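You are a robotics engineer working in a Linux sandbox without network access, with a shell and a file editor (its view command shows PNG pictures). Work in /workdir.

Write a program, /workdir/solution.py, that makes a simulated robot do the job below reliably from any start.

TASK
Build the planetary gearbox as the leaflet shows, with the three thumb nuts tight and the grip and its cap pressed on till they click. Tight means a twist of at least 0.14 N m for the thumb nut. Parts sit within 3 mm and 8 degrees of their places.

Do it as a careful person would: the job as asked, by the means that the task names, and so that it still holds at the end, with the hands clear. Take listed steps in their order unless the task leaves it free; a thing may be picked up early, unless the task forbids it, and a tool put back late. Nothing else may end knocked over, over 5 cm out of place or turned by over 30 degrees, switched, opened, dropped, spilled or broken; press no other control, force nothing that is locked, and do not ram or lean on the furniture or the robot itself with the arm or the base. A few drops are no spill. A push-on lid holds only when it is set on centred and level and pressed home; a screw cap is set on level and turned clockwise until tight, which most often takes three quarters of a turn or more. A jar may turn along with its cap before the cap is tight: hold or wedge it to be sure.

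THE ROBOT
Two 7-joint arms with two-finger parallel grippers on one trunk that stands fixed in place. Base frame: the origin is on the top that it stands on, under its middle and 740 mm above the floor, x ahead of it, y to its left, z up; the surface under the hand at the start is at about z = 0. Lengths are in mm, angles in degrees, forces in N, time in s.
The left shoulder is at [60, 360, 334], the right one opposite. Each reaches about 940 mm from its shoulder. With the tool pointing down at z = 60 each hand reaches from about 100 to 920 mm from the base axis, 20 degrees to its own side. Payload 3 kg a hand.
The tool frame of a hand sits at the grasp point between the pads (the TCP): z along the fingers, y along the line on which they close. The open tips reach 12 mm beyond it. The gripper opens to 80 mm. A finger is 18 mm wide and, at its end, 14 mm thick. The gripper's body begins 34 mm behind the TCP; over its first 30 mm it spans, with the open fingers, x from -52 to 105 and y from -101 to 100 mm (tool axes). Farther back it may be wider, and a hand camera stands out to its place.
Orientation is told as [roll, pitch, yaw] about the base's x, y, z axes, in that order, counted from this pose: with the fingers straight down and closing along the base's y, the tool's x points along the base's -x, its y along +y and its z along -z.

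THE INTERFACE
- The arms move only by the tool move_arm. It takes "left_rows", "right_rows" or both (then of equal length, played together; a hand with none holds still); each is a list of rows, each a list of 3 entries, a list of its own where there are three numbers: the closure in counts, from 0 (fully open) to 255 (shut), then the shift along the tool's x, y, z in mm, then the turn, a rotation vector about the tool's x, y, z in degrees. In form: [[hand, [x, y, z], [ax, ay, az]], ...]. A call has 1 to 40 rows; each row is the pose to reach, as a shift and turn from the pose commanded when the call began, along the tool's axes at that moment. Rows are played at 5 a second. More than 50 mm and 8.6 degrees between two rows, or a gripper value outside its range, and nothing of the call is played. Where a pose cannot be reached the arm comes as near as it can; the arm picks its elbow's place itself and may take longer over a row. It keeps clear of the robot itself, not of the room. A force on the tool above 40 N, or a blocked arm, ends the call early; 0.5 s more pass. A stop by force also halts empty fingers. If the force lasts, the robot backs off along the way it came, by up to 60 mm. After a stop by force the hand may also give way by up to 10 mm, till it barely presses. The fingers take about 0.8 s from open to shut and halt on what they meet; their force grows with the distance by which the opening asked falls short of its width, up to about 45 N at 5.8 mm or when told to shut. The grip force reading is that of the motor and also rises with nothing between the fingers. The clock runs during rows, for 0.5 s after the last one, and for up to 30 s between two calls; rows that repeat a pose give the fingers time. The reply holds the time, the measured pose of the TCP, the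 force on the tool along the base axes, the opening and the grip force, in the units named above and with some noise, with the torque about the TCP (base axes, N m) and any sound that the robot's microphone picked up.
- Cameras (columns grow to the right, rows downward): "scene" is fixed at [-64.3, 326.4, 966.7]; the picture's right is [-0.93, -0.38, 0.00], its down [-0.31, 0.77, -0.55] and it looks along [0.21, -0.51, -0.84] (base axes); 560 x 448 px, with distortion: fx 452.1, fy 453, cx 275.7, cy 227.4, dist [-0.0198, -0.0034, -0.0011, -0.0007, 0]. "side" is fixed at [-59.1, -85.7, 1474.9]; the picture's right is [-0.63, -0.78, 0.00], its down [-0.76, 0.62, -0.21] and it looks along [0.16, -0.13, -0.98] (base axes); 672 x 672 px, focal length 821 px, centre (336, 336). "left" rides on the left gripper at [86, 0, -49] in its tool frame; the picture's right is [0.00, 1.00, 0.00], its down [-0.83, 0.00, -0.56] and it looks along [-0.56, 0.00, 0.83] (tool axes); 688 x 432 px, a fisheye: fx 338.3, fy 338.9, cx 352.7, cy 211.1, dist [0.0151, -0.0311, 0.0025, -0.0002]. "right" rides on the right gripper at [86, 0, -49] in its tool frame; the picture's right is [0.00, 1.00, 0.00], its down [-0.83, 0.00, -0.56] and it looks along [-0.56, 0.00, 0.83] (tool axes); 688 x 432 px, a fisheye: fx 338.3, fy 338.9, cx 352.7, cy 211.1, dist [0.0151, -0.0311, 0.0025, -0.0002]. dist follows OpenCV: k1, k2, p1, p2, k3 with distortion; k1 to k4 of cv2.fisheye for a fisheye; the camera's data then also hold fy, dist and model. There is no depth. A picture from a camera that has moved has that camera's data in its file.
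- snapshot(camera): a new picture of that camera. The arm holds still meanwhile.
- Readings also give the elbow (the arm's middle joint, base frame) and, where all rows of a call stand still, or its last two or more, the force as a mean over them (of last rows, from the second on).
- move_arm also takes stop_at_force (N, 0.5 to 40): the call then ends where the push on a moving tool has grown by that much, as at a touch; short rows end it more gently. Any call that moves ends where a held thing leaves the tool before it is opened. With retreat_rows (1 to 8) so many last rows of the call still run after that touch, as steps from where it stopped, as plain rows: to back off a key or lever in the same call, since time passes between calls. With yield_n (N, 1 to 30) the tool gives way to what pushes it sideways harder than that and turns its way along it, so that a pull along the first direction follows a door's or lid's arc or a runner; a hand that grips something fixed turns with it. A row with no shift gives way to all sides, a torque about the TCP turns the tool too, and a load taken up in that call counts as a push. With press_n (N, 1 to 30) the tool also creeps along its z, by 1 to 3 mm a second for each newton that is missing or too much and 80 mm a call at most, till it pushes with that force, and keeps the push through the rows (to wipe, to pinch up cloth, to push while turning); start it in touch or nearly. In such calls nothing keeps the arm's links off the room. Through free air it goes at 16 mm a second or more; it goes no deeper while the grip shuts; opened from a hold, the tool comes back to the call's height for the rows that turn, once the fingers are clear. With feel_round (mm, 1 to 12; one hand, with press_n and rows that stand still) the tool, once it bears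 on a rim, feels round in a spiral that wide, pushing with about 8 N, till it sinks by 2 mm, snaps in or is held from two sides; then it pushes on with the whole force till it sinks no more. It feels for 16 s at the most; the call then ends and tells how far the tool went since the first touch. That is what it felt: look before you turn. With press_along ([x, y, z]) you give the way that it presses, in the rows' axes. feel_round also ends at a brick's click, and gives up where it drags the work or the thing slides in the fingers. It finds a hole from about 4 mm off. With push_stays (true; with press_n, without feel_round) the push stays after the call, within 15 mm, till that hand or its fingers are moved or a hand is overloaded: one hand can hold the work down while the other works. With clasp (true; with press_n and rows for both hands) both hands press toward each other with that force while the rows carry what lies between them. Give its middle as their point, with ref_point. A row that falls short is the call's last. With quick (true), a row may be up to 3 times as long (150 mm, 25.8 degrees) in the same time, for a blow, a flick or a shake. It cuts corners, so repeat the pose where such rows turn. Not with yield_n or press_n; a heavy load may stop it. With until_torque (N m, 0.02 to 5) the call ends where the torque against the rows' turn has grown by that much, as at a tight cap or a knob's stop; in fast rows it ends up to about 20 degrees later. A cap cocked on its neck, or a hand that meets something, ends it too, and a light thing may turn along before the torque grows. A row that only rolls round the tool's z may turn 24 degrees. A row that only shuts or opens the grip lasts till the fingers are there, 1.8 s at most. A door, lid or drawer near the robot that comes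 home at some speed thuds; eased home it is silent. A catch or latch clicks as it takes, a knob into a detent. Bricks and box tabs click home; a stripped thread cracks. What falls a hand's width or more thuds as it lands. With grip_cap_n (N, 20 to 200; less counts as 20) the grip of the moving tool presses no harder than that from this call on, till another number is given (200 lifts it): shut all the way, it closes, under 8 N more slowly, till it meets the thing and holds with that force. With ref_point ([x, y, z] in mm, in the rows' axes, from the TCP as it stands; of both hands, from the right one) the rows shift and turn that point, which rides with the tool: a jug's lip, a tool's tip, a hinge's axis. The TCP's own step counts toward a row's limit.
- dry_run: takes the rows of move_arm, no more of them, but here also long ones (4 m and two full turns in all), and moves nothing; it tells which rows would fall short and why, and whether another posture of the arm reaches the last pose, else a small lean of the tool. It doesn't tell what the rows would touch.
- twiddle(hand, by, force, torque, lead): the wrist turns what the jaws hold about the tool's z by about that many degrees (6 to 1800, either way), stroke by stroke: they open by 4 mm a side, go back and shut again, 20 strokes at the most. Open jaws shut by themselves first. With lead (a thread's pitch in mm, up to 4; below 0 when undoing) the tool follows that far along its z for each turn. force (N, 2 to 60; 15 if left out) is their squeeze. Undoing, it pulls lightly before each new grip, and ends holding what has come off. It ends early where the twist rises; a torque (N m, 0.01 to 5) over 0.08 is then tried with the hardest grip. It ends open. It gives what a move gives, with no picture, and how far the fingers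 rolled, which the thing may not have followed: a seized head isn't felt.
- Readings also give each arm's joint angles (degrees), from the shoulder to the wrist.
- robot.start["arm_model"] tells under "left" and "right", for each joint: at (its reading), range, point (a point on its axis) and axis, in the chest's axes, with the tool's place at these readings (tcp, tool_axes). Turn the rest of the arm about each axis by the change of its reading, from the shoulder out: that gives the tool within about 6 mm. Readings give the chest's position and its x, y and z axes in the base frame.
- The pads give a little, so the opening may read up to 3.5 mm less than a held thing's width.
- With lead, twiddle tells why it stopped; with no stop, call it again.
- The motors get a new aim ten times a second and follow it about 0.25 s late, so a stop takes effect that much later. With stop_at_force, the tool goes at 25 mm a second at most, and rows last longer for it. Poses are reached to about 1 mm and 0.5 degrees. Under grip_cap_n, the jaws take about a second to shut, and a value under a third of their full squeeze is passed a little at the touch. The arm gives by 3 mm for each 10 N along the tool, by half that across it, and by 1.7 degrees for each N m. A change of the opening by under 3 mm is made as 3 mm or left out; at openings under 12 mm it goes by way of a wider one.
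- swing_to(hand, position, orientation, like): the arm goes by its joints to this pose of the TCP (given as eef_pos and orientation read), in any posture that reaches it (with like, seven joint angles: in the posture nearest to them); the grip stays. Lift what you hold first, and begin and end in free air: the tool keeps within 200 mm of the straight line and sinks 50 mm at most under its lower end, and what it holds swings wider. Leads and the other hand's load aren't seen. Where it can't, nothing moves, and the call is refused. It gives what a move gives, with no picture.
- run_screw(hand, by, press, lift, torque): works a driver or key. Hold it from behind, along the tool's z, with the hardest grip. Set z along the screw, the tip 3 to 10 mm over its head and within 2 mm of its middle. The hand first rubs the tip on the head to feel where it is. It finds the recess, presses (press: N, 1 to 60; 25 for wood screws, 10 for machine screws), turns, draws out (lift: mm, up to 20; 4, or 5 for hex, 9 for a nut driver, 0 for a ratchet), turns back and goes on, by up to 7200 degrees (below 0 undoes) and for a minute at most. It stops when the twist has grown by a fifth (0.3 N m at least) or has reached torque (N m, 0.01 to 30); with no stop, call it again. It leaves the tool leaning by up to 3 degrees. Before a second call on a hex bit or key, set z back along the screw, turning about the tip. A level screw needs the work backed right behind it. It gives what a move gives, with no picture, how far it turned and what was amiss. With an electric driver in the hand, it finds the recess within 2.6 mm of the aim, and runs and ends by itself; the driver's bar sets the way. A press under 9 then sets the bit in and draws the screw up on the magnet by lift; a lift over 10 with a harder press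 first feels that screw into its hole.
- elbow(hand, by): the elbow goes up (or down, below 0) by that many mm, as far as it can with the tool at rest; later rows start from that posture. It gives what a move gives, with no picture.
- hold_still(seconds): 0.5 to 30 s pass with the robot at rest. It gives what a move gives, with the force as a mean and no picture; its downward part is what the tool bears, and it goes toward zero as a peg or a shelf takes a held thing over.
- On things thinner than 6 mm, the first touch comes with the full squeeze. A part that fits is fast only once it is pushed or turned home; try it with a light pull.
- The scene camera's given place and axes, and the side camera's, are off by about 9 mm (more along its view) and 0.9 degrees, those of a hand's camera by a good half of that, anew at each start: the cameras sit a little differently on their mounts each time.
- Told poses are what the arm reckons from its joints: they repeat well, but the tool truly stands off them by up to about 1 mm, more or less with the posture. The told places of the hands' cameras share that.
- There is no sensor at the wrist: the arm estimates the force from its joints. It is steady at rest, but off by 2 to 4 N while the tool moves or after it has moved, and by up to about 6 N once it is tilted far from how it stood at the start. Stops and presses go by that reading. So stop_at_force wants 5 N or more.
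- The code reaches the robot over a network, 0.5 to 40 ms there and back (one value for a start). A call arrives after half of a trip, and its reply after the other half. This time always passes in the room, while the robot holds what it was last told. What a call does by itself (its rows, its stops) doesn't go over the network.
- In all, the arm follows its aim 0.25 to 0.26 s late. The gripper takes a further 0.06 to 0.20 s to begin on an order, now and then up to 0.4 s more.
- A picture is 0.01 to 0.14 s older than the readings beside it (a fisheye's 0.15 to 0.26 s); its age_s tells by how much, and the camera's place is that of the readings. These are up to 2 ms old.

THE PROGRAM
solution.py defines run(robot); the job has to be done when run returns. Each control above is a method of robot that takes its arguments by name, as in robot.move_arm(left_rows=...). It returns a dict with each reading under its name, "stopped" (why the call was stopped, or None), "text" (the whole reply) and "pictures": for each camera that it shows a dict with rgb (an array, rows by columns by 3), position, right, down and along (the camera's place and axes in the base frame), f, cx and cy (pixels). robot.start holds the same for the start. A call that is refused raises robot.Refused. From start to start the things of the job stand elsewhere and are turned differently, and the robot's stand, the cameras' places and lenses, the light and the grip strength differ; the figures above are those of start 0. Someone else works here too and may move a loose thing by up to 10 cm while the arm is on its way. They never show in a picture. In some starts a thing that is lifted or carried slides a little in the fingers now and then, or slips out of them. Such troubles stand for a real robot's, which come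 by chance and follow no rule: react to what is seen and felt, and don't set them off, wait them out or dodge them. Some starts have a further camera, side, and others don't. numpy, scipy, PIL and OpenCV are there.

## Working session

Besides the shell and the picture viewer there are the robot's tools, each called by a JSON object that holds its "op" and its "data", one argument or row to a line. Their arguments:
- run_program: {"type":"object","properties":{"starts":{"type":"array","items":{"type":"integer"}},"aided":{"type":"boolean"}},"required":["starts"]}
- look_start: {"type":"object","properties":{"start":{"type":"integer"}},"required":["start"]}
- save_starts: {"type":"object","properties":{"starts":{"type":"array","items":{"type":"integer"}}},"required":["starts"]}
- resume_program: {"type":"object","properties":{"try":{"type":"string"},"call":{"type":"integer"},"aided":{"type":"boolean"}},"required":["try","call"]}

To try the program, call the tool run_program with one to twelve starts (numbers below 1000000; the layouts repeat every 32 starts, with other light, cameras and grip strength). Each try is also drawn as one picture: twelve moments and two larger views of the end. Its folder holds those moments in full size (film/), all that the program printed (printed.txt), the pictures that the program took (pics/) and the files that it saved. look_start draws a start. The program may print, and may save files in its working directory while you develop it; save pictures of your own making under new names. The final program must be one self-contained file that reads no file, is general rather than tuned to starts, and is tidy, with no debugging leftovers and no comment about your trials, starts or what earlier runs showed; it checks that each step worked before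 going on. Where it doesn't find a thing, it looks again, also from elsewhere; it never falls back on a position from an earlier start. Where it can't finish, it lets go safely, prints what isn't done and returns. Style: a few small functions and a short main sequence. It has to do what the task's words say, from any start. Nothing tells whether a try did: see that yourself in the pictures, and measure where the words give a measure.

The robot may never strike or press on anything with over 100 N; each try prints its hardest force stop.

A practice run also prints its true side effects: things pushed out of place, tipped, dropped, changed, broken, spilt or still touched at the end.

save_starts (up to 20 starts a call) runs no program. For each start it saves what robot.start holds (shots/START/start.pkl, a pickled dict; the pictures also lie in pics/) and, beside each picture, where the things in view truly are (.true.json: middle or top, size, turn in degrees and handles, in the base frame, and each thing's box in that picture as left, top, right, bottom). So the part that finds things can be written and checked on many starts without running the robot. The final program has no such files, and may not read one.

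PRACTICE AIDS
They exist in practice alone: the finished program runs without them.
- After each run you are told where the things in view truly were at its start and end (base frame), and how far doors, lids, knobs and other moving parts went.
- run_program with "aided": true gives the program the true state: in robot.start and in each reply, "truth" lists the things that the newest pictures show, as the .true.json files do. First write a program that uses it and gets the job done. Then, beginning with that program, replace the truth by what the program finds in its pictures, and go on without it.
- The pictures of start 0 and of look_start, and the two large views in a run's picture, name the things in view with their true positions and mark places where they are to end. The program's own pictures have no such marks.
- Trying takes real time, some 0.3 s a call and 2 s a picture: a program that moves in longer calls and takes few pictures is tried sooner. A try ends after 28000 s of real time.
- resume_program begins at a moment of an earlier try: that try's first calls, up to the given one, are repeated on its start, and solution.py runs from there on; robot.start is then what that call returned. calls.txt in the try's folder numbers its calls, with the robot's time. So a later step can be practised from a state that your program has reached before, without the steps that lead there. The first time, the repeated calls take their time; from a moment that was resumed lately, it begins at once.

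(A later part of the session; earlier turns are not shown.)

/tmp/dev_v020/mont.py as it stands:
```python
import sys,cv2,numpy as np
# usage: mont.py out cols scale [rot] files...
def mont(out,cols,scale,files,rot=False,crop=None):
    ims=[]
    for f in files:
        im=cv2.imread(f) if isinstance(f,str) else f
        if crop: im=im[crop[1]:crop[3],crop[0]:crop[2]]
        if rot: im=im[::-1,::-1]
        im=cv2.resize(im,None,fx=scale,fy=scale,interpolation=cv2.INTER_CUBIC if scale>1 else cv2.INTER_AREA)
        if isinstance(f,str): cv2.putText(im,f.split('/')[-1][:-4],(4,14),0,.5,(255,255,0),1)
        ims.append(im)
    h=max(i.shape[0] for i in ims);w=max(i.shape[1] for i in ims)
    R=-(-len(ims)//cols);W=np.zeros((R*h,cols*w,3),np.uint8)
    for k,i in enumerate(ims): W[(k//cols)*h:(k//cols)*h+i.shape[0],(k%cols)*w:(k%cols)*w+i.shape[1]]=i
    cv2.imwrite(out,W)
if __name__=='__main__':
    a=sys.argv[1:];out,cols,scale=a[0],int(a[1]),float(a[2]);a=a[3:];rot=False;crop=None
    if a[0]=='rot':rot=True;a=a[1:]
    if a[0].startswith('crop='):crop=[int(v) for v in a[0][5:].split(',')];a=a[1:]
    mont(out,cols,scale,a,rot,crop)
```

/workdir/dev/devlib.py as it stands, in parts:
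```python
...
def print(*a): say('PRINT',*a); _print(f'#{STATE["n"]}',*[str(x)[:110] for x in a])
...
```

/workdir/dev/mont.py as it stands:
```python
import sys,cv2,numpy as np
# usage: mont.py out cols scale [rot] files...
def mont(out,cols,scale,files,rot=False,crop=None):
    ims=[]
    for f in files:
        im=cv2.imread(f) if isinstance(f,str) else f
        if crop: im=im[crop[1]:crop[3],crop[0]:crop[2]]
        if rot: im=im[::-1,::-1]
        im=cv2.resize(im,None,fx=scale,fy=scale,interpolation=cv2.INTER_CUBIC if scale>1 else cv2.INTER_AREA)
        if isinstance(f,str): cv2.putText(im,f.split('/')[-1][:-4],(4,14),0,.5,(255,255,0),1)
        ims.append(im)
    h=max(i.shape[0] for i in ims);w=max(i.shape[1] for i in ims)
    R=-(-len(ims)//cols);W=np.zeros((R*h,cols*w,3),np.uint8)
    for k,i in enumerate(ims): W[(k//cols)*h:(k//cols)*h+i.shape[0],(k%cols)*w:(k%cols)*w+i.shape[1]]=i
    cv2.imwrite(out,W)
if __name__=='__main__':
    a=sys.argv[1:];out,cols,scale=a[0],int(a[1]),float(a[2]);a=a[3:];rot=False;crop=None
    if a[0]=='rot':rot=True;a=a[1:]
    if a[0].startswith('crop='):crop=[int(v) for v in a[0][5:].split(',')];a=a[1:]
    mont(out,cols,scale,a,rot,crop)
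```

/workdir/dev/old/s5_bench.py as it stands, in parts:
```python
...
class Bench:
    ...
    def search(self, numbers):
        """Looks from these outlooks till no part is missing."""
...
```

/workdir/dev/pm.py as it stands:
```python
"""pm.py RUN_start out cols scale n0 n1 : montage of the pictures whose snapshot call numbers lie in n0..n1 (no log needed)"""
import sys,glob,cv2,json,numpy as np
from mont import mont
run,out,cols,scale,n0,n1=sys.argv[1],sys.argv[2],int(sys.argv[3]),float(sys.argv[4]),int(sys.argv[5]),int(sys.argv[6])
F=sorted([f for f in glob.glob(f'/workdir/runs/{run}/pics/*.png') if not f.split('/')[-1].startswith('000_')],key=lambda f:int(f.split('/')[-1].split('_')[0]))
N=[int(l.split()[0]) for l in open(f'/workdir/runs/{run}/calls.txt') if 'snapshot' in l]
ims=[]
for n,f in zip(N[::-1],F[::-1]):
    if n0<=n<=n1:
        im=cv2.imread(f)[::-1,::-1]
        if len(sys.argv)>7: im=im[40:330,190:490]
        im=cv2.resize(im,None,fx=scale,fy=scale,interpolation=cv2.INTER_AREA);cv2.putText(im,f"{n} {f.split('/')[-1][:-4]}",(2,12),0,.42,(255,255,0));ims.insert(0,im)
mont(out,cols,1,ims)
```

{"op": "run_program", "data": {
  "starts": [316,322,323,324,325,326,327,328,329,330,331,332]
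}}

```text
start 316: the program ran to its end; ended at 1124 s after 608 calls; force stops 0; side effects: none; picture: runs/037_start316/film.png
truly, at the start (base frame, mm): skate bearing middle [342.0, -125.0, 19.0], turned -115.0 degrees; skate bearing middle [327.0, -158.0, 19.0], turned -115.0 degrees; skate bearing middle [312.0, -190.0, 19.0], turned -115.0 degrees; skate bearing middle [297.0, -223.0, 19.0], turned -115.0 degrees; sun gear middle [469.0, -131.0, 23.0], turned -131.0 degrees; planet gear middle [223.0, -184.0, 12.0], turned 4.0 degrees; planet gear middle [99.0, -77.0, 12.0], turned -116.0 degrees; planet gear middle [304.0, -395.0, 12.0], turned -80.0 degrees; ring gear middle [189.0, 181.0, 8.0], turned 58.0 degrees; three-armed bridge middle [386.0, 147.0, 13.0], turned -108.0 degrees; thumb nut middle [335.0, 384.0, 7.0], turned -123.0 degrees; thumb nut middle [375.0, 325.0, 7.0], turned -137.0 degrees; thumb nut middle [441.0, -10.0, 7.0], turned 36.0 degrees; hand grip middle [209.0, -85.0, 18.0], turned 31.0 degrees; centre cap middle [436.0, -279.0, 8.0], turned 68.0 degrees; gearbox leaflet middle [627.0, 26.0, 133.0], turned -87.0 degrees
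truly, at the end (base frame, mm): skate bearing middle [340.0, 0.0, 18.0], turned -102.0 degrees; skate bearing middle [382.0, 0.0, 18.0], turned -84.0 degrees; skate bearing middle [319.0, 36.0, 18.0], turned -100.0 degrees; skate bearing middle [319.0, -36.0, 18.0], turned -124.0 degrees; sun gear middle [340.0, 0.0, 36.0], turned -150.0 degrees; planet gear middle [382.0, -1.0, 26.0], turned 61.0 degrees; planet gear middle [319.0, -36.0, 26.0], turned -30.0 degrees; planet gear middle [319.0, 36.0, 26.0], turned -60.0 degrees; ring gear middle [340.0, 0.0, 20.0], turned 20.0 degrees; three-armed bridge middle [351.0, 0.0, 34.0], turned -90.0 degrees; thumb nut middle [319.0, 36.0, 54.0], turned -122.0 degrees; thumb nut middle [382.0, 0.0, 54.0], turned -152.0 degrees; thumb nut middle [319.0, -36.0, 54.0], turned 78.0 degrees; hand grip middle [340.0, 0.0, 65.0], turned 119.0 degrees; centre cap middle [340.0, 0.0, 83.0], turned 82.0 degrees
The gearbox is built.

start 322: the program ran to its end; ended at 1169 s after 670 calls; force stops 0; side effects: none; picture: runs/037_start322/film.png
truly, at the start (base frame, mm): skate bearing middle [158.0, -91.0, 19.0], turned -56.0 degrees; skate bearing middle [178.0, -120.0, 19.0], turned -56.0 degrees; skate bearing middle [198.0, -150.0, 19.0], turned -56.0 degrees; skate bearing middle [219.0, -180.0, 19.0], turned -56.0 degrees; sun gear middle [419.0, 34.0, 23.0], turned -88.0 degrees; planet gear middle [382.0, -237.0, 12.0], turned -83.0 degrees; planet gear middle [272.0, -317.0, 12.0], turned -53.0 degrees; planet gear middle [439.0, 191.0, 12.0], turned 152.0 degrees; ring gear middle [251.0, 303.0, 8.0], turned -33.0 degrees; three-armed bridge middle [132.0, 66.0, 13.0], turned -43.0 degrees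; thumb nut middle [324.0, 460.0, 7.0], turned -37.0 degrees; thumb nut middle [412.0, 254.0, 7.0], turned -89.0 degrees; thumb nut middle [435.0, 95.0, 7.0], turned 173.0 degrees; hand grip middle [354.0, -96.0, 18.0], turned -155.0 degrees; centre cap middle [459.0, -43.0, 8.0], turned 170.0 degrees; gearbox leaflet middle [593.0, 83.0, 133.0], turned -91.0 degrees
truly, at the end (base frame, mm): skate bearing middle [332.0, 50.0, 18.0], turned -30.0 degrees; skate bearing middle [269.0, 86.0, 18.0], turned -29.0 degrees; skate bearing middle [269.0, 14.0, 18.0], turned -56.0 degrees; skate bearing middle [290.0, 50.0, 18.0], turned -41.0 degrees; sun gear middle [290.0, 50.0, 36.0], turned -152.0 degrees; planet gear middle [269.0, 86.0, 26.0], turned -57.0 degrees; planet gear middle [269.0, 14.0, 26.0], turned -120.0 degrees; planet gear middle [332.0, 50.0, 26.0], turned 151.0 degrees; ring gear middle [289.0, 49.0, 20.0], turned -60.0 degrees; three-armed bridge middle [285.0, 40.0, 34.0], turned 150.0 degrees; thumb nut middle [269.0, 14.0, 54.0], turned 31.0 degrees; thumb nut middle [269.0, 86.0, 54.0], turned -116.0 degrees; thumb nut middle [332.0, 50.0, 54.0], turned 167.0 degrees; hand grip middle [290.0, 50.0, 65.0], turned -154.0 degrees; centre cap middle [290.0, 50.0, 83.0], turned 139.0 degrees
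Trying again, since stopped in row 5 (left hand): the held thing left the tool; the commanded pose is now the measured one.
Trying again, since stopped in row 5 (right hand): the held thing left the tool; the commanded pose is now the measured one.
The gearbox is built.

start 323: the program ran to its end; ended at 2451 s after 1967 calls; force stops 0; side effects: none; picture: runs/037_start323/film.png
truly, at the start (base frame, mm): skate bearing middle [326.0, -234.0, 19.0], turned -101.0 degrees; skate bearing middle [319.0, -270.0, 19.0], turned -101.0 degrees; skate bearing middle [312.0, -305.0, 19.0], turned -101.0 degrees; skate bearing middle [305.0, -340.0, 19.0], turned -101.0 degrees; sun gear middle [270.0, 138.0, 23.0], turned -96.0 degrees; planet gear middle [231.0, 17.0, 12.0], turned 62.0 degrees; planet gear middle [206.0, -248.0, 12.0], turned 109.0 degrees; planet gear middle [451.0, -72.0, 12.0], turned 68.0 degrees; ring gear middle [276.0, 321.0, 8.0], turned 169.0 degrees; three-armed bridge middle [463.0, 61.0, 13.0], turned -179.0 degrees; thumb nut middle [14.0, 208.0, 7.0], turned -10.0 degrees; thumb nut middle [497.0, 135.0, 7.0], turned -9.0 degrees; thumb nut middle [430.0, 406.0, 7.0], turned -123.0 degrees; hand grip middle [468.0, -226.0, 18.0], turned 148.0 degrees; centre cap middle [302.0, -159.0, 8.0], turned 2.0 degrees; gearbox leaflet middle [639.0, 12.0, 133.0], turned -92.0 degrees
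truly, at the end (base frame, mm): skate bearing middle [340.0, 26.0, 23.0], turned 110.0 degrees; skate bearing middle [340.0, 0.0, 18.0], turned -55.0 degrees; skate bearing middle [382.0, 0.0, 18.0], turned -75.0 degrees; skate bearing middle [319.0, 36.0, 18.0], turned -72.0 degrees; sun gear middle [270.0, 138.0, 23.0], turned -96.0 degrees; planet gear middle [231.0, 17.0, 12.0], turned 62.0 degrees; planet gear middle [206.0, -248.0, 12.0], turned 109.0 degrees; planet gear middle [451.0, -72.0, 12.0], turned 68.0 degrees; ring gear middle [276.0, 321.0, 8.0], turned 169.0 degrees; three-armed bridge middle [463.0, 61.0, 13.0], turned -179.0 degrees; thumb nut middle [14.0, 208.0, 7.0], turned -10.0 degrees; thumb nut middle [497.0, 135.0, 7.0], turned -9.0 degrees; thumb nut middle [430.0, 406.0, 7.0], turned -123.0 degrees; hand grip middle [466.0, -139.0, 18.0], turned 147.0 degrees; centre cap middle [302.0, -159.0, 8.0], turned 2.0 degrees
Trying again, since stopped in row 2 (left hand): the held thing left the tool; the commanded pose is now the measured one.
Trying again, since the bearing has left the fingers.
Trying again, since no bearing is to be seen.
Trying again, since no bearing is to be seen.
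Trying again, since no bearing is to be seen.
Stopped, since the bearing could not be brought to its place. Not done: bearing, sun gear, planet gear, planet gear, planet gear, ring gear, bridge, thumb nut, thumb nut, thumb nut, grip, cap

start 324: the program ran to its end; ended at 1232 s after 689 calls; force stops 0; side effects: none; picture: runs/037_start324/film.png
truly, at the start (base frame, mm): skate bearing middle [133.0, 153.0, 19.0], turned -98.0 degrees; skate bearing middle [128.0, 117.0, 19.0], turned -98.0 degrees; skate bearing middle [123.0, 82.0, 19.0], turned -98.0 degrees; skate bearing middle [118.0, 46.0, 19.0], turned -98.0 degrees; sun gear middle [432.0, 49.0, 23.0], turned -92.0 degrees; planet gear middle [169.0, -202.0, 12.0], turned -144.0 degrees; planet gear middle [354.0, 49.0, 12.0], turned -1.0 degrees; planet gear middle [462.0, 227.0, 12.0], turned -58.0 degrees; ring gear middle [413.0, 401.0, 8.0], turned -4.0 degrees; three-armed bridge middle [243.0, 264.0, 13.0], turned 167.0 degrees; thumb nut middle [241.0, 531.0, 7.0], turned 101.0 degrees; thumb nut middle [238.0, 350.0, 7.0], turned -30.0 degrees; thumb nut middle [559.0, 460.0, 7.0], turned 78.0 degrees; hand grip middle [432.0, -57.0, 18.0], turned 92.0 degrees; centre cap middle [233.0, 3.0, 8.0], turned -64.0 degrees; gearbox leaflet middle [634.0, 194.0, 133.0], turned -88.0 degrees
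truly, at the end (base frame, mm): skate bearing middle [340.0, 200.0, 18.0], turned -112.0 degrees; skate bearing middle [382.0, 200.0, 18.0], turned -155.0 degrees; skate bearing middle [319.0, 236.0, 18.0], turned -114.0 degrees; skate bearing middle [319.0, 164.0, 18.0], turned -112.0 degrees; sun gear middle [340.0, 200.0, 36.0], turned -90.0 degrees; planet gear middle [319.0, 164.0, 26.0], turned -150.0 degrees; planet gear middle [382.0, 200.0, 26.0], turned -30.0 degrees; planet gear middle [319.0, 237.0, 26.0], turned 0.0 degrees; ring gear middle [341.0, 199.0, 20.0], turned 0.0 degrees; three-armed bridge middle [335.0, 191.0, 34.0], turned 150.0 degrees; thumb nut middle [382.0, 200.0, 54.0], turned -180.0 degrees; thumb nut middle [319.0, 236.0, 54.0], turned -58.0 degrees; thumb nut middle [319.0, 164.0, 54.0], turned -66.0 degrees; hand grip middle [340.0, 200.0, 65.0], turned 150.0 degrees; centre cap middle [340.0, 200.0, 83.0], turned -64.0 degrees
The gearbox is built.

start 325: the program ran to its end; ended at 1292 s after 738 calls; force stops 0; side effects: none; picture: runs/037_start325/film.png
truly, at the start (base frame, mm): skate bearing middle [247.0, -32.0, 19.0], turned -65.0 degrees; skate bearing middle [263.0, -64.0, 19.0], turned -65.0 degrees; skate bearing middle [278.0, -97.0, 19.0], turned -65.0 degrees; skate bearing middle [293.0, -129.0, 19.0], turned -65.0 degrees; sun gear middle [110.0, 10.0, 23.0], turned -10.0 degrees; planet gear middle [156.0, -264.0, 12.0], turned -115.0 degrees; planet gear middle [56.0, -94.0, 12.0], turned 108.0 degrees; planet gear middle [429.0, -192.0, 12.0], turned 77.0 degrees; ring gear middle [319.0, 349.0, 8.0], turned -133.0 degrees; three-armed bridge middle [394.0, -31.0, 13.0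], turned 103.0 degrees; thumb nut middle [205.0, 524.0, 7.0], turned 86.0 degrees; thumb nut middle [203.0, 150.0, 7.0], turned -172.0 degrees; thumb nut middle [120.0, 88.0, 7.0], turned -158.0 degrees; hand grip middle [244.0, 53.0, 18.0], turned -39.0 degrees; centre cap middle [312.0, -312.0, 8.0], turned -110.0 degrees; gearbox leaflet middle [627.0, 126.0, 133.0], turned -94.0 degrees
truly, at the end (base frame, mm): skate bearing middle [340.0, 100.0, 18.0], turned -80.0 degrees; skate bearing middle [382.0, 100.0, 18.0], turned -100.0 degrees; skate bearing middle [319.0, 136.0, 18.0], turned -61.0 degrees; skate bearing middle [319.0, 64.0, 18.0], turned -57.0 degrees; sun gear middle [341.0, 100.0, 36.0], turned 29.0 degrees; planet gear middle [319.0, 64.0, 26.0], turned -180.0 degrees; planet gear middle [319.0, 136.0, 26.0], turned -89.0 degrees; planet gear middle [382.0, 100.0, 26.0], turned 59.0 degrees; ring gear middle [340.0, 100.0, 20.0], turned -150.0 degrees; three-armed bridge middle [335.0, 91.0, 34.0], turned 150.0 degrees; thumb nut middle [319.0, 64.0, 54.0], turned 3.0 degrees; thumb nut middle [382.0, 100.0, 54.0], turned 157.0 degrees; thumb nut middle [319.0, 136.0, 54.0], turned -174.0 degrees; hand grip middle [341.0, 100.0, 65.0], turned -59.0 degrees; centre cap middle [341.0, 100.0, 83.0], turned -95.0 degrees
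The gearbox is built.

start 326: the program ran to its end; ended at 1342 s after 751 calls; force stops 0; side effects: none; picture: runs/037_start326/film.png
truly, at the start (base frame, mm): skate bearing middle [217.0, -207.0, 19.0], turned -93.0 degrees; skate bearing middle [215.0, -243.0, 19.0], turned -93.0 degrees; skate bearing middle [213.0, -279.0, 19.0], turned -93.0 degrees; skate bearing middle [212.0, -315.0, 19.0], turned -93.0 degrees; sun gear middle [272.0, -447.0, 23.0], turned -121.0 degrees; planet gear middle [156.0, -91.0, 12.0], turned 68.0 degrees; planet gear middle [323.0, -154.0, 12.0], turned 64.0 degrees; planet gear middle [305.0, -234.0, 12.0], turned -127.0 degrees; ring gear middle [-2.0, 167.0, 8.0], turned 48.0 degrees; three-armed bridge middle [299.0, 294.0, 13.0], turned -7.0 degrees; thumb nut middle [379.0, 210.0, 7.0], turned 45.0 degrees; thumb nut middle [201.0, 425.0, 7.0], turned -5.0 degrees; thumb nut middle [171.0, -24.0, 7.0], turned 32.0 degrees; hand grip middle [66.0, -112.0, 18.0], turned -48.0 degrees; centre cap middle [277.0, -308.0, 8.0], turned -100.0 degrees; gearbox leaflet middle [530.0, -18.0, 133.0], turned -85.0 degrees
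truly, at the end (base frame, mm): skate bearing middle [290.0, -50.0, 18.0], turned -78.0 degrees; skate bearing middle [332.0, -50.0, 18.0], turned -33.0 degrees; skate bearing middle [269.0, -13.0, 18.0], turned -32.0 degrees; skate bearing middle [269.0, -86.0, 18.0], turned -34.0 degrees; sun gear middle [290.0, -50.0, 36.0], turned -91.0 degrees; planet gear middle [269.0, -86.0, 26.0], turned 30.0 degrees; planet gear middle [332.0, -50.0, 26.0], turned -31.0 degrees; planet gear middle [269.0, -14.0, 26.0], turned -118.0 degrees; ring gear middle [290.0, -50.0, 20.0], turned 0.0 degrees; three-armed bridge middle [301.0, -50.0, 34.0], turned -90.0 degrees; thumb nut middle [269.0, -14.0, 54.0], turned -58.0 degrees; thumb nut middle [269.0, -86.0, 54.0], turned -47.0 degrees; thumb nut middle [332.0, -50.0, 54.0], turned 32.0 degrees; hand grip middle [290.0, -50.0, 65.0], turned 120.0 degrees; centre cap middle [290.0, -50.0, 83.0], turned -100.0 degrees
The gearbox is built.

start 327: the program ran to its end; ended at 1294 s after 764 calls; force stops 0; side effects: none; picture: runs/037_start327/film.png
truly, at the start (base frame, mm): skate bearing middle [177.0, -68.0, 19.0], turned -74.0 degrees; skate bearing middle [187.0, -102.0, 19.0], turned -74.0 degrees; skate bearing middle [197.0, -137.0, 19.0], turned -74.0 degrees; skate bearing middle [207.0, -171.0, 19.0], turned -74.0 degrees; sun gear middle [218.0, 12.0, 23.0], turned -122.0 degrees; planet gear middle [353.0, -108.0, 12.0], turned 178.0 degrees; planet gear middle [453.0, -236.0, 12.0], turned 147.0 degrees; planet gear middle [352.0, -23.0, 12.0], turned -136.0 degrees; ring gear middle [213.0, 345.0, 8.0], turned -14.0 degrees; three-armed bridge middle [429.0, 225.0, 13.0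], turned -16.0 degrees; thumb nut middle [434.0, 522.0, 7.0], turned -180.0 degrees; thumb nut middle [425.0, 423.0, 7.0], turned -86.0 degrees; hand grip middle [264.0, -277.0, 18.0], turned -165.0 degrees; centre cap middle [276.0, -157.0, 8.0], turned 80.0 degrees; gearbox leaflet middle [634.0, 100.0, 133.0], turned -90.0 degrees; printed pot middle [660.0, -320.0, 35.0], turned -90.0 degrees
truly, at the end (base frame, mm): skate bearing middle [382.0, 100.0, 18.0], turned -32.0 degrees; skate bearing middle [319.0, 137.0, 18.0], turned -43.0 degrees; skate bearing middle [340.0, 100.0, 18.0], turned -58.0 degrees; skate bearing middle [319.0, 64.0, 18.0], turned -78.0 degrees; sun gear middle [340.0, 100.0, 36.0], turned -119.0 degrees; planet gear middle [319.0, 136.0, 26.0], turned -180.0 degrees; planet gear middle [319.0, 64.0, 26.0], turned 88.0 degrees; planet gear middle [382.0, 100.0, 26.0], turned -90.0 degrees; ring gear middle [340.0, 101.0, 20.0], turned 40.0 degrees; three-armed bridge middle [335.0, 109.0, 34.0], turned 30.0 degrees; thumb nut middle [319.0, 64.0, 54.0], turned 142.0 degrees; thumb nut middle [319.0, 136.0, 54.0], turned 125.0 degrees; thumb nut middle [382.0, 100.0, 54.0], turned -130.0 degrees; hand grip middle [340.0, 100.0, 65.0], turned -119.0 degrees; centre cap middle [340.0, 100.0, 83.0], turned 110.0 degrees
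Trying again, since the ring gear has tipped in the fingers.
Trying again, since stopped (left hand): the held thing left the tool; the commanded pose is now the measured one.
The gearbox is built.

start 328: the program ran to its end; ended at 1108 s after 612 calls; force stops 0; side effects: none; picture: runs/037_start328/film.png
truly, at the start (base frame, mm): skate bearing middle [252.0, -37.0, 19.0], turned -67.0 degrees; skate bearing middle [266.0, -70.0, 19.0], turned -67.0 degrees; skate bearing middle [280.0, -104.0, 19.0], turned -67.0 degrees; skate bearing middle [294.0, -137.0, 19.0], turned -67.0 degrees; sun gear middle [145.0, -71.0, 23.0], turned 84.0 degrees; planet gear middle [172.0, 150.0, 12.0], turned -138.0 degrees; planet gear middle [417.0, -201.0, 12.0], turned 169.0 degrees; planet gear middle [405.0, 225.0, 12.0], turned 30.0 degrees; ring gear middle [256.0, 356.0, 8.0], turned -7.0 degrees; three-armed bridge middle [369.0, 572.0, 13.0], turned -159.0 degrees; thumb nut middle [550.0, 374.0, 7.0], turned 148.0 degrees; thumb nut middle [242.0, 480.0, 7.0], turned 161.0 degrees; thumb nut middle [512.0, 321.0, 7.0], turned 101.0 degrees; hand grip middle [205.0, -237.0, 18.0], turned 61.0 degrees; centre cap middle [409.0, -308.0, 8.0], turned -109.0 degrees; gearbox leaflet middle [642.0, 92.0, 133.0], turned -90.0 degrees
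truly, at the end (base frame, mm): skate bearing middle [382.0, 100.0, 18.0], turned -36.0 degrees; skate bearing middle [340.0, 100.0, 18.0], turned -66.0 degrees; skate bearing middle [319.0, 136.0, 18.0], turned -54.0 degrees; skate bearing middle [319.0, 64.0, 18.0], turned -82.0 degrees; sun gear middle [340.0, 100.0, 36.0], turned 120.0 degrees; planet gear middle [319.0, 64.0, 26.0], turned -150.0 degrees; planet gear middle [319.0, 136.0, 26.0], turned -178.0 degrees; planet gear middle [382.0, 100.0, 26.0], turned 60.0 degrees; ring gear middle [340.0, 100.0, 20.0], turned -20.0 degrees; three-armed bridge middle [335.0, 91.0, 34.0], turned 150.0 degrees; thumb nut middle [319.0, 136.0, 54.0], turned 121.0 degrees; thumb nut middle [319.0, 64.0, 54.0], turned -171.0 degrees; thumb nut middle [382.0, 100.0, 54.0], turned 88.0 degrees; hand grip middle [340.0, 100.0, 65.0], turned 121.0 degrees; centre cap middle [340.0, 100.0, 83.0], turned -64.0 degrees
The gearbox is built.

start 329: the program ran to its end; ended at 1226 s after 677 calls; force stops 0; side effects: none; picture: runs/037_start329/film.png
truly, at the start (base frame, mm): skate bearing middle [197.0, -124.0, 19.0], turned -122.0 degrees; skate bearing middle [178.0, -155.0, 19.0], turned -122.0 degrees; skate bearing middle [159.0, -185.0, 19.0], turned -122.0 degrees; skate bearing middle [140.0, -216.0, 19.0], turned -122.0 degrees; sun gear middle [483.0, -254.0, 23.0], turned 88.0 degrees; planet gear middle [407.0, -208.0, 12.0], turned 94.0 degrees; planet gear middle [431.0, -106.0, 12.0], turned 42.0 degrees; planet gear middle [457.0, 10.0, 12.0], turned 115.0 degrees; ring gear middle [310.0, 223.0, 8.0], turned -88.0 degrees; three-armed bridge middle [314.0, 476.0, 13.0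], turned 90.0 degrees; thumb nut middle [440.0, 355.0, 7.0], turned -116.0 degrees; thumb nut middle [63.0, 151.0, 7.0], turned -138.0 degrees; thumb nut middle [236.0, 103.0, 7.0], turned -118.0 degrees; hand grip middle [219.0, 6.0, 18.0], turned 138.0 degrees; centre cap middle [331.0, -313.0, 8.0], turned 8.0 degrees; notebook middle [620.0, 480.0, 7.0], turned -12.0 degrees
truly, at the end (base frame, mm): skate bearing middle [340.0, 0.0, 18.0], turned -93.0 degrees; skate bearing middle [382.0, 0.0, 18.0], turned -78.0 degrees; skate bearing middle [319.0, 37.0, 18.0], turned -105.0 degrees; skate bearing middle [319.0, -36.0, 18.0], turned -100.0 degrees; sun gear middle [340.0, 0.0, 36.0], turned 121.0 degrees; planet gear middle [319.0, -36.0, 26.0], turned 57.0 degrees; planet gear middle [319.0, 37.0, 26.0], turned 31.0 degrees; planet gear middle [382.0, 0.0, 26.0], turned 120.0 degrees; ring gear middle [340.0, 1.0, 20.0], turned -20.0 degrees; three-armed bridge middle [335.0, 9.0, 34.0], turned 30.0 degrees; thumb nut middle [382.0, 0.0, 54.0], turned -175.0 degrees; thumb nut middle [319.0, -36.0, 54.0], turned 147.0 degrees; thumb nut middle [319.0, 36.0, 54.0], turned -118.0 degrees; hand grip middle [340.0, 0.0, 65.0], turned 120.0 degrees; centre cap middle [340.0, 0.0, 83.0], turned 23.0 degrees
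The gearbox is built.

start 330: the program ran to its end; ended at 1159 s after 650 calls; force stops 0; side effects: none; picture: runs/037_start330/film.png
truly, at the start (base frame, mm): skate bearing middle [258.0, -61.0, 19.0], turned -102.0 degrees; skate bearing middle [250.0, -96.0, 19.0], turned -102.0 degrees; skate bearing middle [243.0, -132.0, 19.0], turned -102.0 degrees; skate bearing middle [235.0, -167.0, 19.0], turned -102.0 degrees; sun gear middle [344.0, -106.0, 23.0], turned 59.0 degrees; planet gear middle [424.0, -283.0, 12.0], turned -24.0 degrees; planet gear middle [497.0, -237.0, 12.0], turned -87.0 degrees; planet gear middle [127.0, -65.0, 12.0], turned 128.0 degrees; ring gear middle [312.0, 388.0, 8.0], turned 118.0 degrees; three-armed bridge middle [456.0, -55.0, 13.0], turned -125.0 degrees; thumb nut middle [509.0, 382.0, 7.0], turned -24.0 degrees; thumb nut middle [296.0, 212.0, 7.0], turned -67.0 degrees; thumb nut middle [466.0, 245.0, 7.0], turned -158.0 degrees; hand grip middle [213.0, -278.0, 18.0], turned -130.0 degrees; centre cap middle [328.0, 5.0, 8.0], turned -106.0 degrees; gearbox leaflet middle [639.0, 102.0, 133.0], turned -92.0 degrees
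truly, at the end (base frame, mm): skate bearing middle [340.0, 100.0, 18.0], turned -101.0 degrees; skate bearing middle [382.0, 100.0, 18.0], turned -118.0 degrees; skate bearing middle [319.0, 136.0, 18.0], turned -74.0 degrees; skate bearing middle [319.0, 64.0, 18.0], turned -117.0 degrees; sun gear middle [340.0, 100.0, 36.0], turned 60.0 degrees; planet gear middle [320.0, 136.0, 26.0], turned 0.0 degrees; planet gear middle [382.0, 100.0, 26.0], turned -29.0 degrees; planet gear middle [319.0, 63.0, 26.0], turned -150.0 degrees; ring gear middle [340.0, 100.0, 20.0], turned 160.0 degrees; three-armed bridge middle [351.0, 100.0, 34.0], turned -90.0 degrees; thumb nut middle [319.0, 136.0, 54.0], turned -62.0 degrees; thumb nut middle [319.0, 64.0, 54.0], turned -82.0 degrees; thumb nut middle [382.0, 100.0, 54.0], turned 173.0 degrees; hand grip middle [340.0, 100.0, 65.0], turned -1.0 degrees; centre cap middle [340.0, 100.0, 83.0], turned -86.0 degrees
The gearbox is built.

start 331: the program ran to its end; ended at 1190 s after 656 calls; force stops 1, the hardest at 40 N; side effects: none; picture: runs/037_start331/film.png
truly, at the start (base frame, mm): skate bearing middle [246.0, -202.0, 19.0], turned -93.0 degrees; skate bearing middle [244.0, -238.0, 19.0], turned -93.0 degrees; skate bearing middle [242.0, -274.0, 19.0], turned -93.0 degrees; skate bearing middle [240.0, -310.0, 19.0], turned -93.0 degrees; sun gear middle [369.0, -164.0, 23.0], turned -136.0 degrees; planet gear middle [410.0, -417.0, 12.0], turned -11.0 degrees; planet gear middle [88.0, -164.0, 12.0], turned 68.0 degrees; planet gear middle [376.0, -270.0, 12.0], turned -175.0 degrees; ring gear middle [294.0, 193.0, 8.0], turned -3.0 degrees; three-armed bridge middle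 [455.0, 149.0, 13.0], turned 120.0 degrees; thumb nut middle [281.0, 372.0, 7.0], turned -176.0 degrees; thumb nut middle [468.0, 283.0, 7.0], turned 13.0 degrees; hand grip middle [472.0, -16.0, 18.0], turned 162.0 degrees; centre cap middle [190.0, -63.0, 8.0], turned 0.0 degrees; gearbox leaflet middle [634.0, 0.0, 133.0], turned -90.0 degrees; bearing holder middle [243.0, -256.0, 10.0], turned -93.0 degrees
truly, at the end (base frame, mm): skate bearing middle [340.0, 0.0, 18.0], turned -78.0 degrees; skate bearing middle [382.0, 0.0, 18.0], turned -57.0 degrees; skate bearing middle [319.0, 36.0, 18.0], turned -33.0 degrees; skate bearing middle [319.0, -36.0, 18.0], turned -34.0 degrees; sun gear middle [340.0, 0.0, 36.0], turned -120.0 degrees; planet gear middle [319.0, 37.0, 26.0], turned 90.0 degrees; planet gear middle [319.0, -36.0, 26.0], turned 58.0 degrees; planet gear middle [382.0, 0.0, 26.0], turned -118.0 degrees; ring gear middle [340.0, 1.0, 20.0], turned 70.0 degrees; three-armed bridge middle [335.0, 9.0, 34.0], turned 30.0 degrees; thumb nut middle [319.0, -36.0, 54.0], turned 83.0 degrees; thumb nut middle [319.0, 36.0, 54.0], turned -160.0 degrees; thumb nut middle [382.0, 0.0, 54.0], turned -16.0 degrees; hand grip middle [340.0, 0.0, 65.0], turned -150.0 degrees; centre cap middle [340.0, 0.0, 83.0], turned 15.0 degrees
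The gearbox is built.

start 332: the program ran to its end; ended at 1339 s after 764 calls; force stops 0; side effects: none; picture: runs/037_start332/film.png
truly, at the start (base frame, mm): skate bearing middle [117.0, -50.0, 19.0], turned -90.0 degrees; skate bearing middle [117.0, -86.0, 19.0], turned -90.0 degrees; skate bearing middle [117.0, -122.0, 19.0], turned -90.0 degrees; skate bearing middle [116.0, -158.0, 19.0], turned -90.0 degrees; sun gear middle [449.0, -15.0, 23.0], turned -131.0 degrees; planet gear middle [399.0, -256.0, 12.0], turned -63.0 degrees; planet gear middle [165.0, -263.0, 12.0], turned -72.0 degrees; planet gear middle [221.0, -53.0, 12.0], turned 89.0 degrees; ring gear middle [232.0, 206.0, 8.0], turned -167.0 degrees; three-armed bridge middle [458.0, 105.0, 13.0], turned 106.0 degrees; thumb nut middle [179.0, 75.0, 7.0], turned -116.0 degrees; thumb nut middle [359.0, 120.0, 7.0], turned -56.0 degrees; thumb nut middle [269.0, 416.0, 7.0], turned -76.0 degrees; hand grip middle [410.0, -372.0, 18.0], turned 9.0 degrees; centre cap middle [471.0, -298.0, 8.0], turned -125.0 degrees; gearbox leaflet middle [636.0, 17.0, 133.0], turned -89.0 degrees
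truly, at the end (base frame, mm): skate bearing middle [319.0, -37.0, 18.0], turned -89.0 degrees; skate bearing middle [382.0, 0.0, 18.0], turned -45.0 degrees; skate bearing middle [340.0, 0.0, 18.0], turned -60.0 degrees; skate bearing middle [319.0, 36.0, 18.0], turned -52.0 degrees; sun gear middle [340.0, 0.0, 36.0], turned -150.0 degrees; planet gear middle [319.0, 36.0, 26.0], turned -60.0 degrees; planet gear middle [319.0, -37.0, 26.0], turned -150.0 degrees; planet gear middle [382.0, 0.0, 26.0], turned 120.0 degrees; ring gear middle [340.0, -1.0, 20.0], turned 160.0 degrees; three-armed bridge middle [335.0, -9.0, 34.0], turned 150.0 degrees; thumb nut middle [319.0, 36.0, 54.0], turned -116.0 degrees; thumb nut middle [382.0, 0.0, 54.0], turned -56.0 degrees; thumb nut middle [319.0, -36.0, 54.0], turned -134.0 degrees; hand grip middle [340.0, 0.0, 65.0], turned -150.0 degrees; centre cap middle [340.0, 0.0, 83.0], turned -110.0 degrees
Trying again, since stopped in row 5 (right hand): the held thing left the tool; the commanded pose is now the measured one.
Trying again, since the grip has left the fingers.
The gearbox is built.
```

```bash
cd /workdir/dev; python3 pm.py 037_start323 /tmp/a.png 5 0.5 195 420
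```

```text
(no output)
```

View /tmp/a.png

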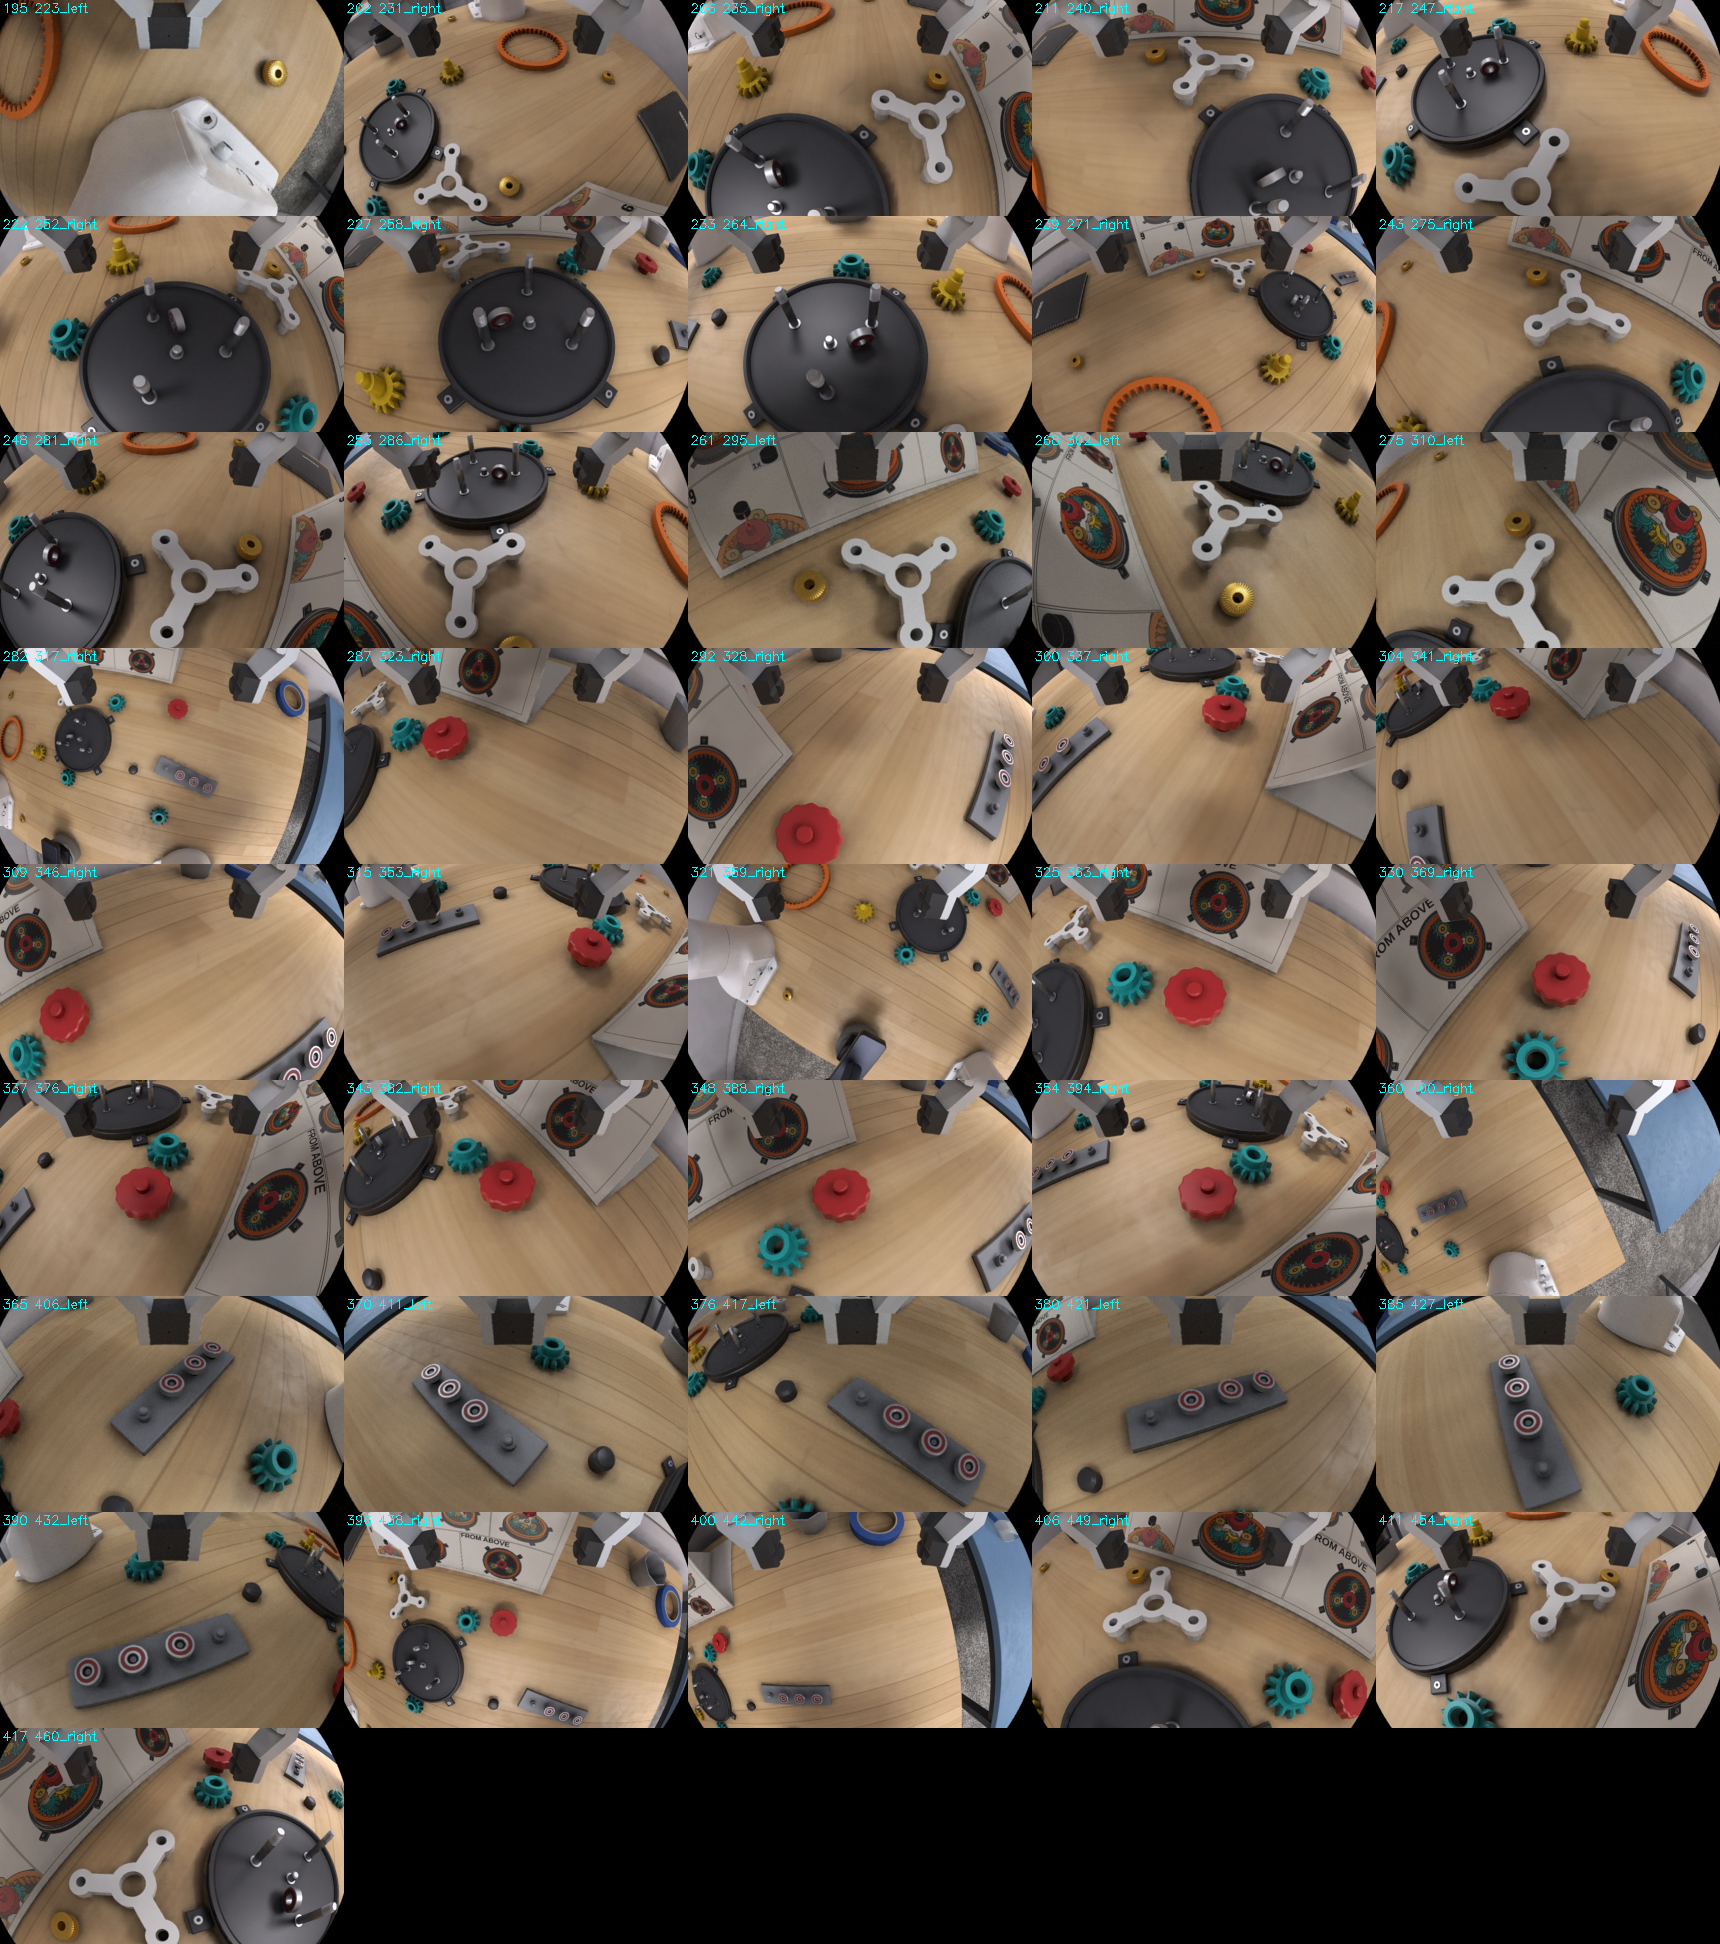

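```bash
cd /workdir/runs; python3 - <<'E'
import glob,re
import numpy as np
for f in sorted(glob.glob('0[123][0-9]_*/out.txt')):
    if f[:3] not in('018','020','021','030','034','035'): continue
    L=open(f).read().split('\n');base=None;seat=''
    for i,l in enumerate(L):
        if l.startswith('right mount'): base=np.array(l.split('base')[1].strip(' []').split()[:2],float)
        if l.startswith('CHECKPOINT'): seat=' '.join(l.split()[4:])
        if 'left the tool' in l and l.startswith('#'):
            p=np.array(eval(re.search(r'\[[^\]]*\]',l).group()))
            ex=next((x for x in L[i:i+400] if x.startswith('EXAMINE') and float(re.search(r'score (\S+)',x).group(1))>.7),'')
            m=re.search(r'\[([^\]]*)\] tilt (\d+)',ex)
            q=np.array(m.group(1).split(),float) if m else None
            print(f[:12],seat[:7].ljust(7),' '.join(l.split()[2:4]).ljust(15),'z%.0f'%p[2],'r%.0f'%np.hypot(*(p[:2]-base)),'->',('moved %.0f r%.0f z%.0f tilt %s'%(np.hypot(*(q[:2]-p[:2])),np.hypot(*(q[:2]-base)),q[2],m.group(2))) if m else '?')
E
for r in 031 036 037; do grep -c "left the" ${r}_*/printed.txt | tr '\n' ' ' | sed 's/_start/:/g; s/\/printed.txt//g'; echo; done
```

```text
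018_start103 ring ge move_ lower     z45 r68 -> ?
018_start103 thumb n move_ retreat   z86 r432 -> ?
018_start103 thumb n move_ retreat   z86 r334 -> ?
018_start103 thumb n move_ put_down  z26 r172 -> ?
020_start138 bridge  swing insert    z131 r91 -> moved 64 r154 z30 tilt 76
020_start138 thumb n move_ retreat   z86 r120 -> moved 72 r167 z7 tilt 180
020_start138 thumb n swing close_ups z86 r120 -> moved 72 r167 z7 tilt 180
020_start138 thumb n move_ retreat   z86 r247 -> moved 4 r248 z13 tilt 92
020_start138 thumb n move_ retreat   z86 r241 -> moved 1 r241 z7 tilt 0
020_start144 bearing swing put_down  z152 r330 -> moved 21 r322 z4 tilt 0
020_start149 planet  move_ retreat   z98 r230 -> moved 2 r229 z12 tilt 0
020_start149 bridge  move_ put_down  z38 r476 -> moved 25 r468 z13 tilt 0
021_start103 bearing swing insert    z111 r26 -> moved 10 r25 z15 tilt 4
021_start103 thumb n swing put_down  z90 r521 -> moved 15 r519 z11 tilt 90
021_start103 thumb n move_ retreat   z84 r543 -> moved 66 r506 z7 tilt 180
021_start138 thumb n move_ retreat   z84 r329 -> moved 18 r341 z12 tilt 91
021_start159 sun gea move_ retreat   z92 r112 -> moved 1 r113 z22 tilt 0
021_start159 ring ge move_ retreat   z92 r191 -> moved 66 r230 z8 tilt 0
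021_start159 bridge  swing insert    z85 r413 -> moved 83 r425 z13 tilt 0
030_start195 bearing swing insert    z95 r31 -> moved 10 r40 z15 tilt 5
030_start207 bearing move_ retreat   z93 r238 -> moved 1 r239 z18 tilt 0
030_start207 bridge  move_ retreat   z98 r279 -> moved 18 r262 z13 tilt 0
034_start216 bearing swing insert    z86 r7 -> ?
034_start221 planet  swing insert    z101 r256 -> moved 28 r283 z12 tilt 0
035_start304 planet  move_ retreat   z79 r317 -> moved 9 r311 z12 tilt 0
035_start308 planet  swing insert    z101 r100 -> moved 119 r218 z12 tilt 180
031:208:0 031:209:0 031:210:1 031:211:0 031:212:0 031:213:0 031:214:0 031:215:2 031:216:2 031:217:0 031:218:0 031:219:2 
036:310:0 036:311:1 036:312:0 036:313:0 036:314:2 036:315:0 036:316:0 036:317:1 036:318:0 036:319:0 036:320:0 036:321:1 
037:316:0 037:322:2 037:323:2 037:324:0 037:325:0 037:326:0 037:327:1 037:328:0 037:329:0 037:330:0 037:331:0 037:332:2 
```

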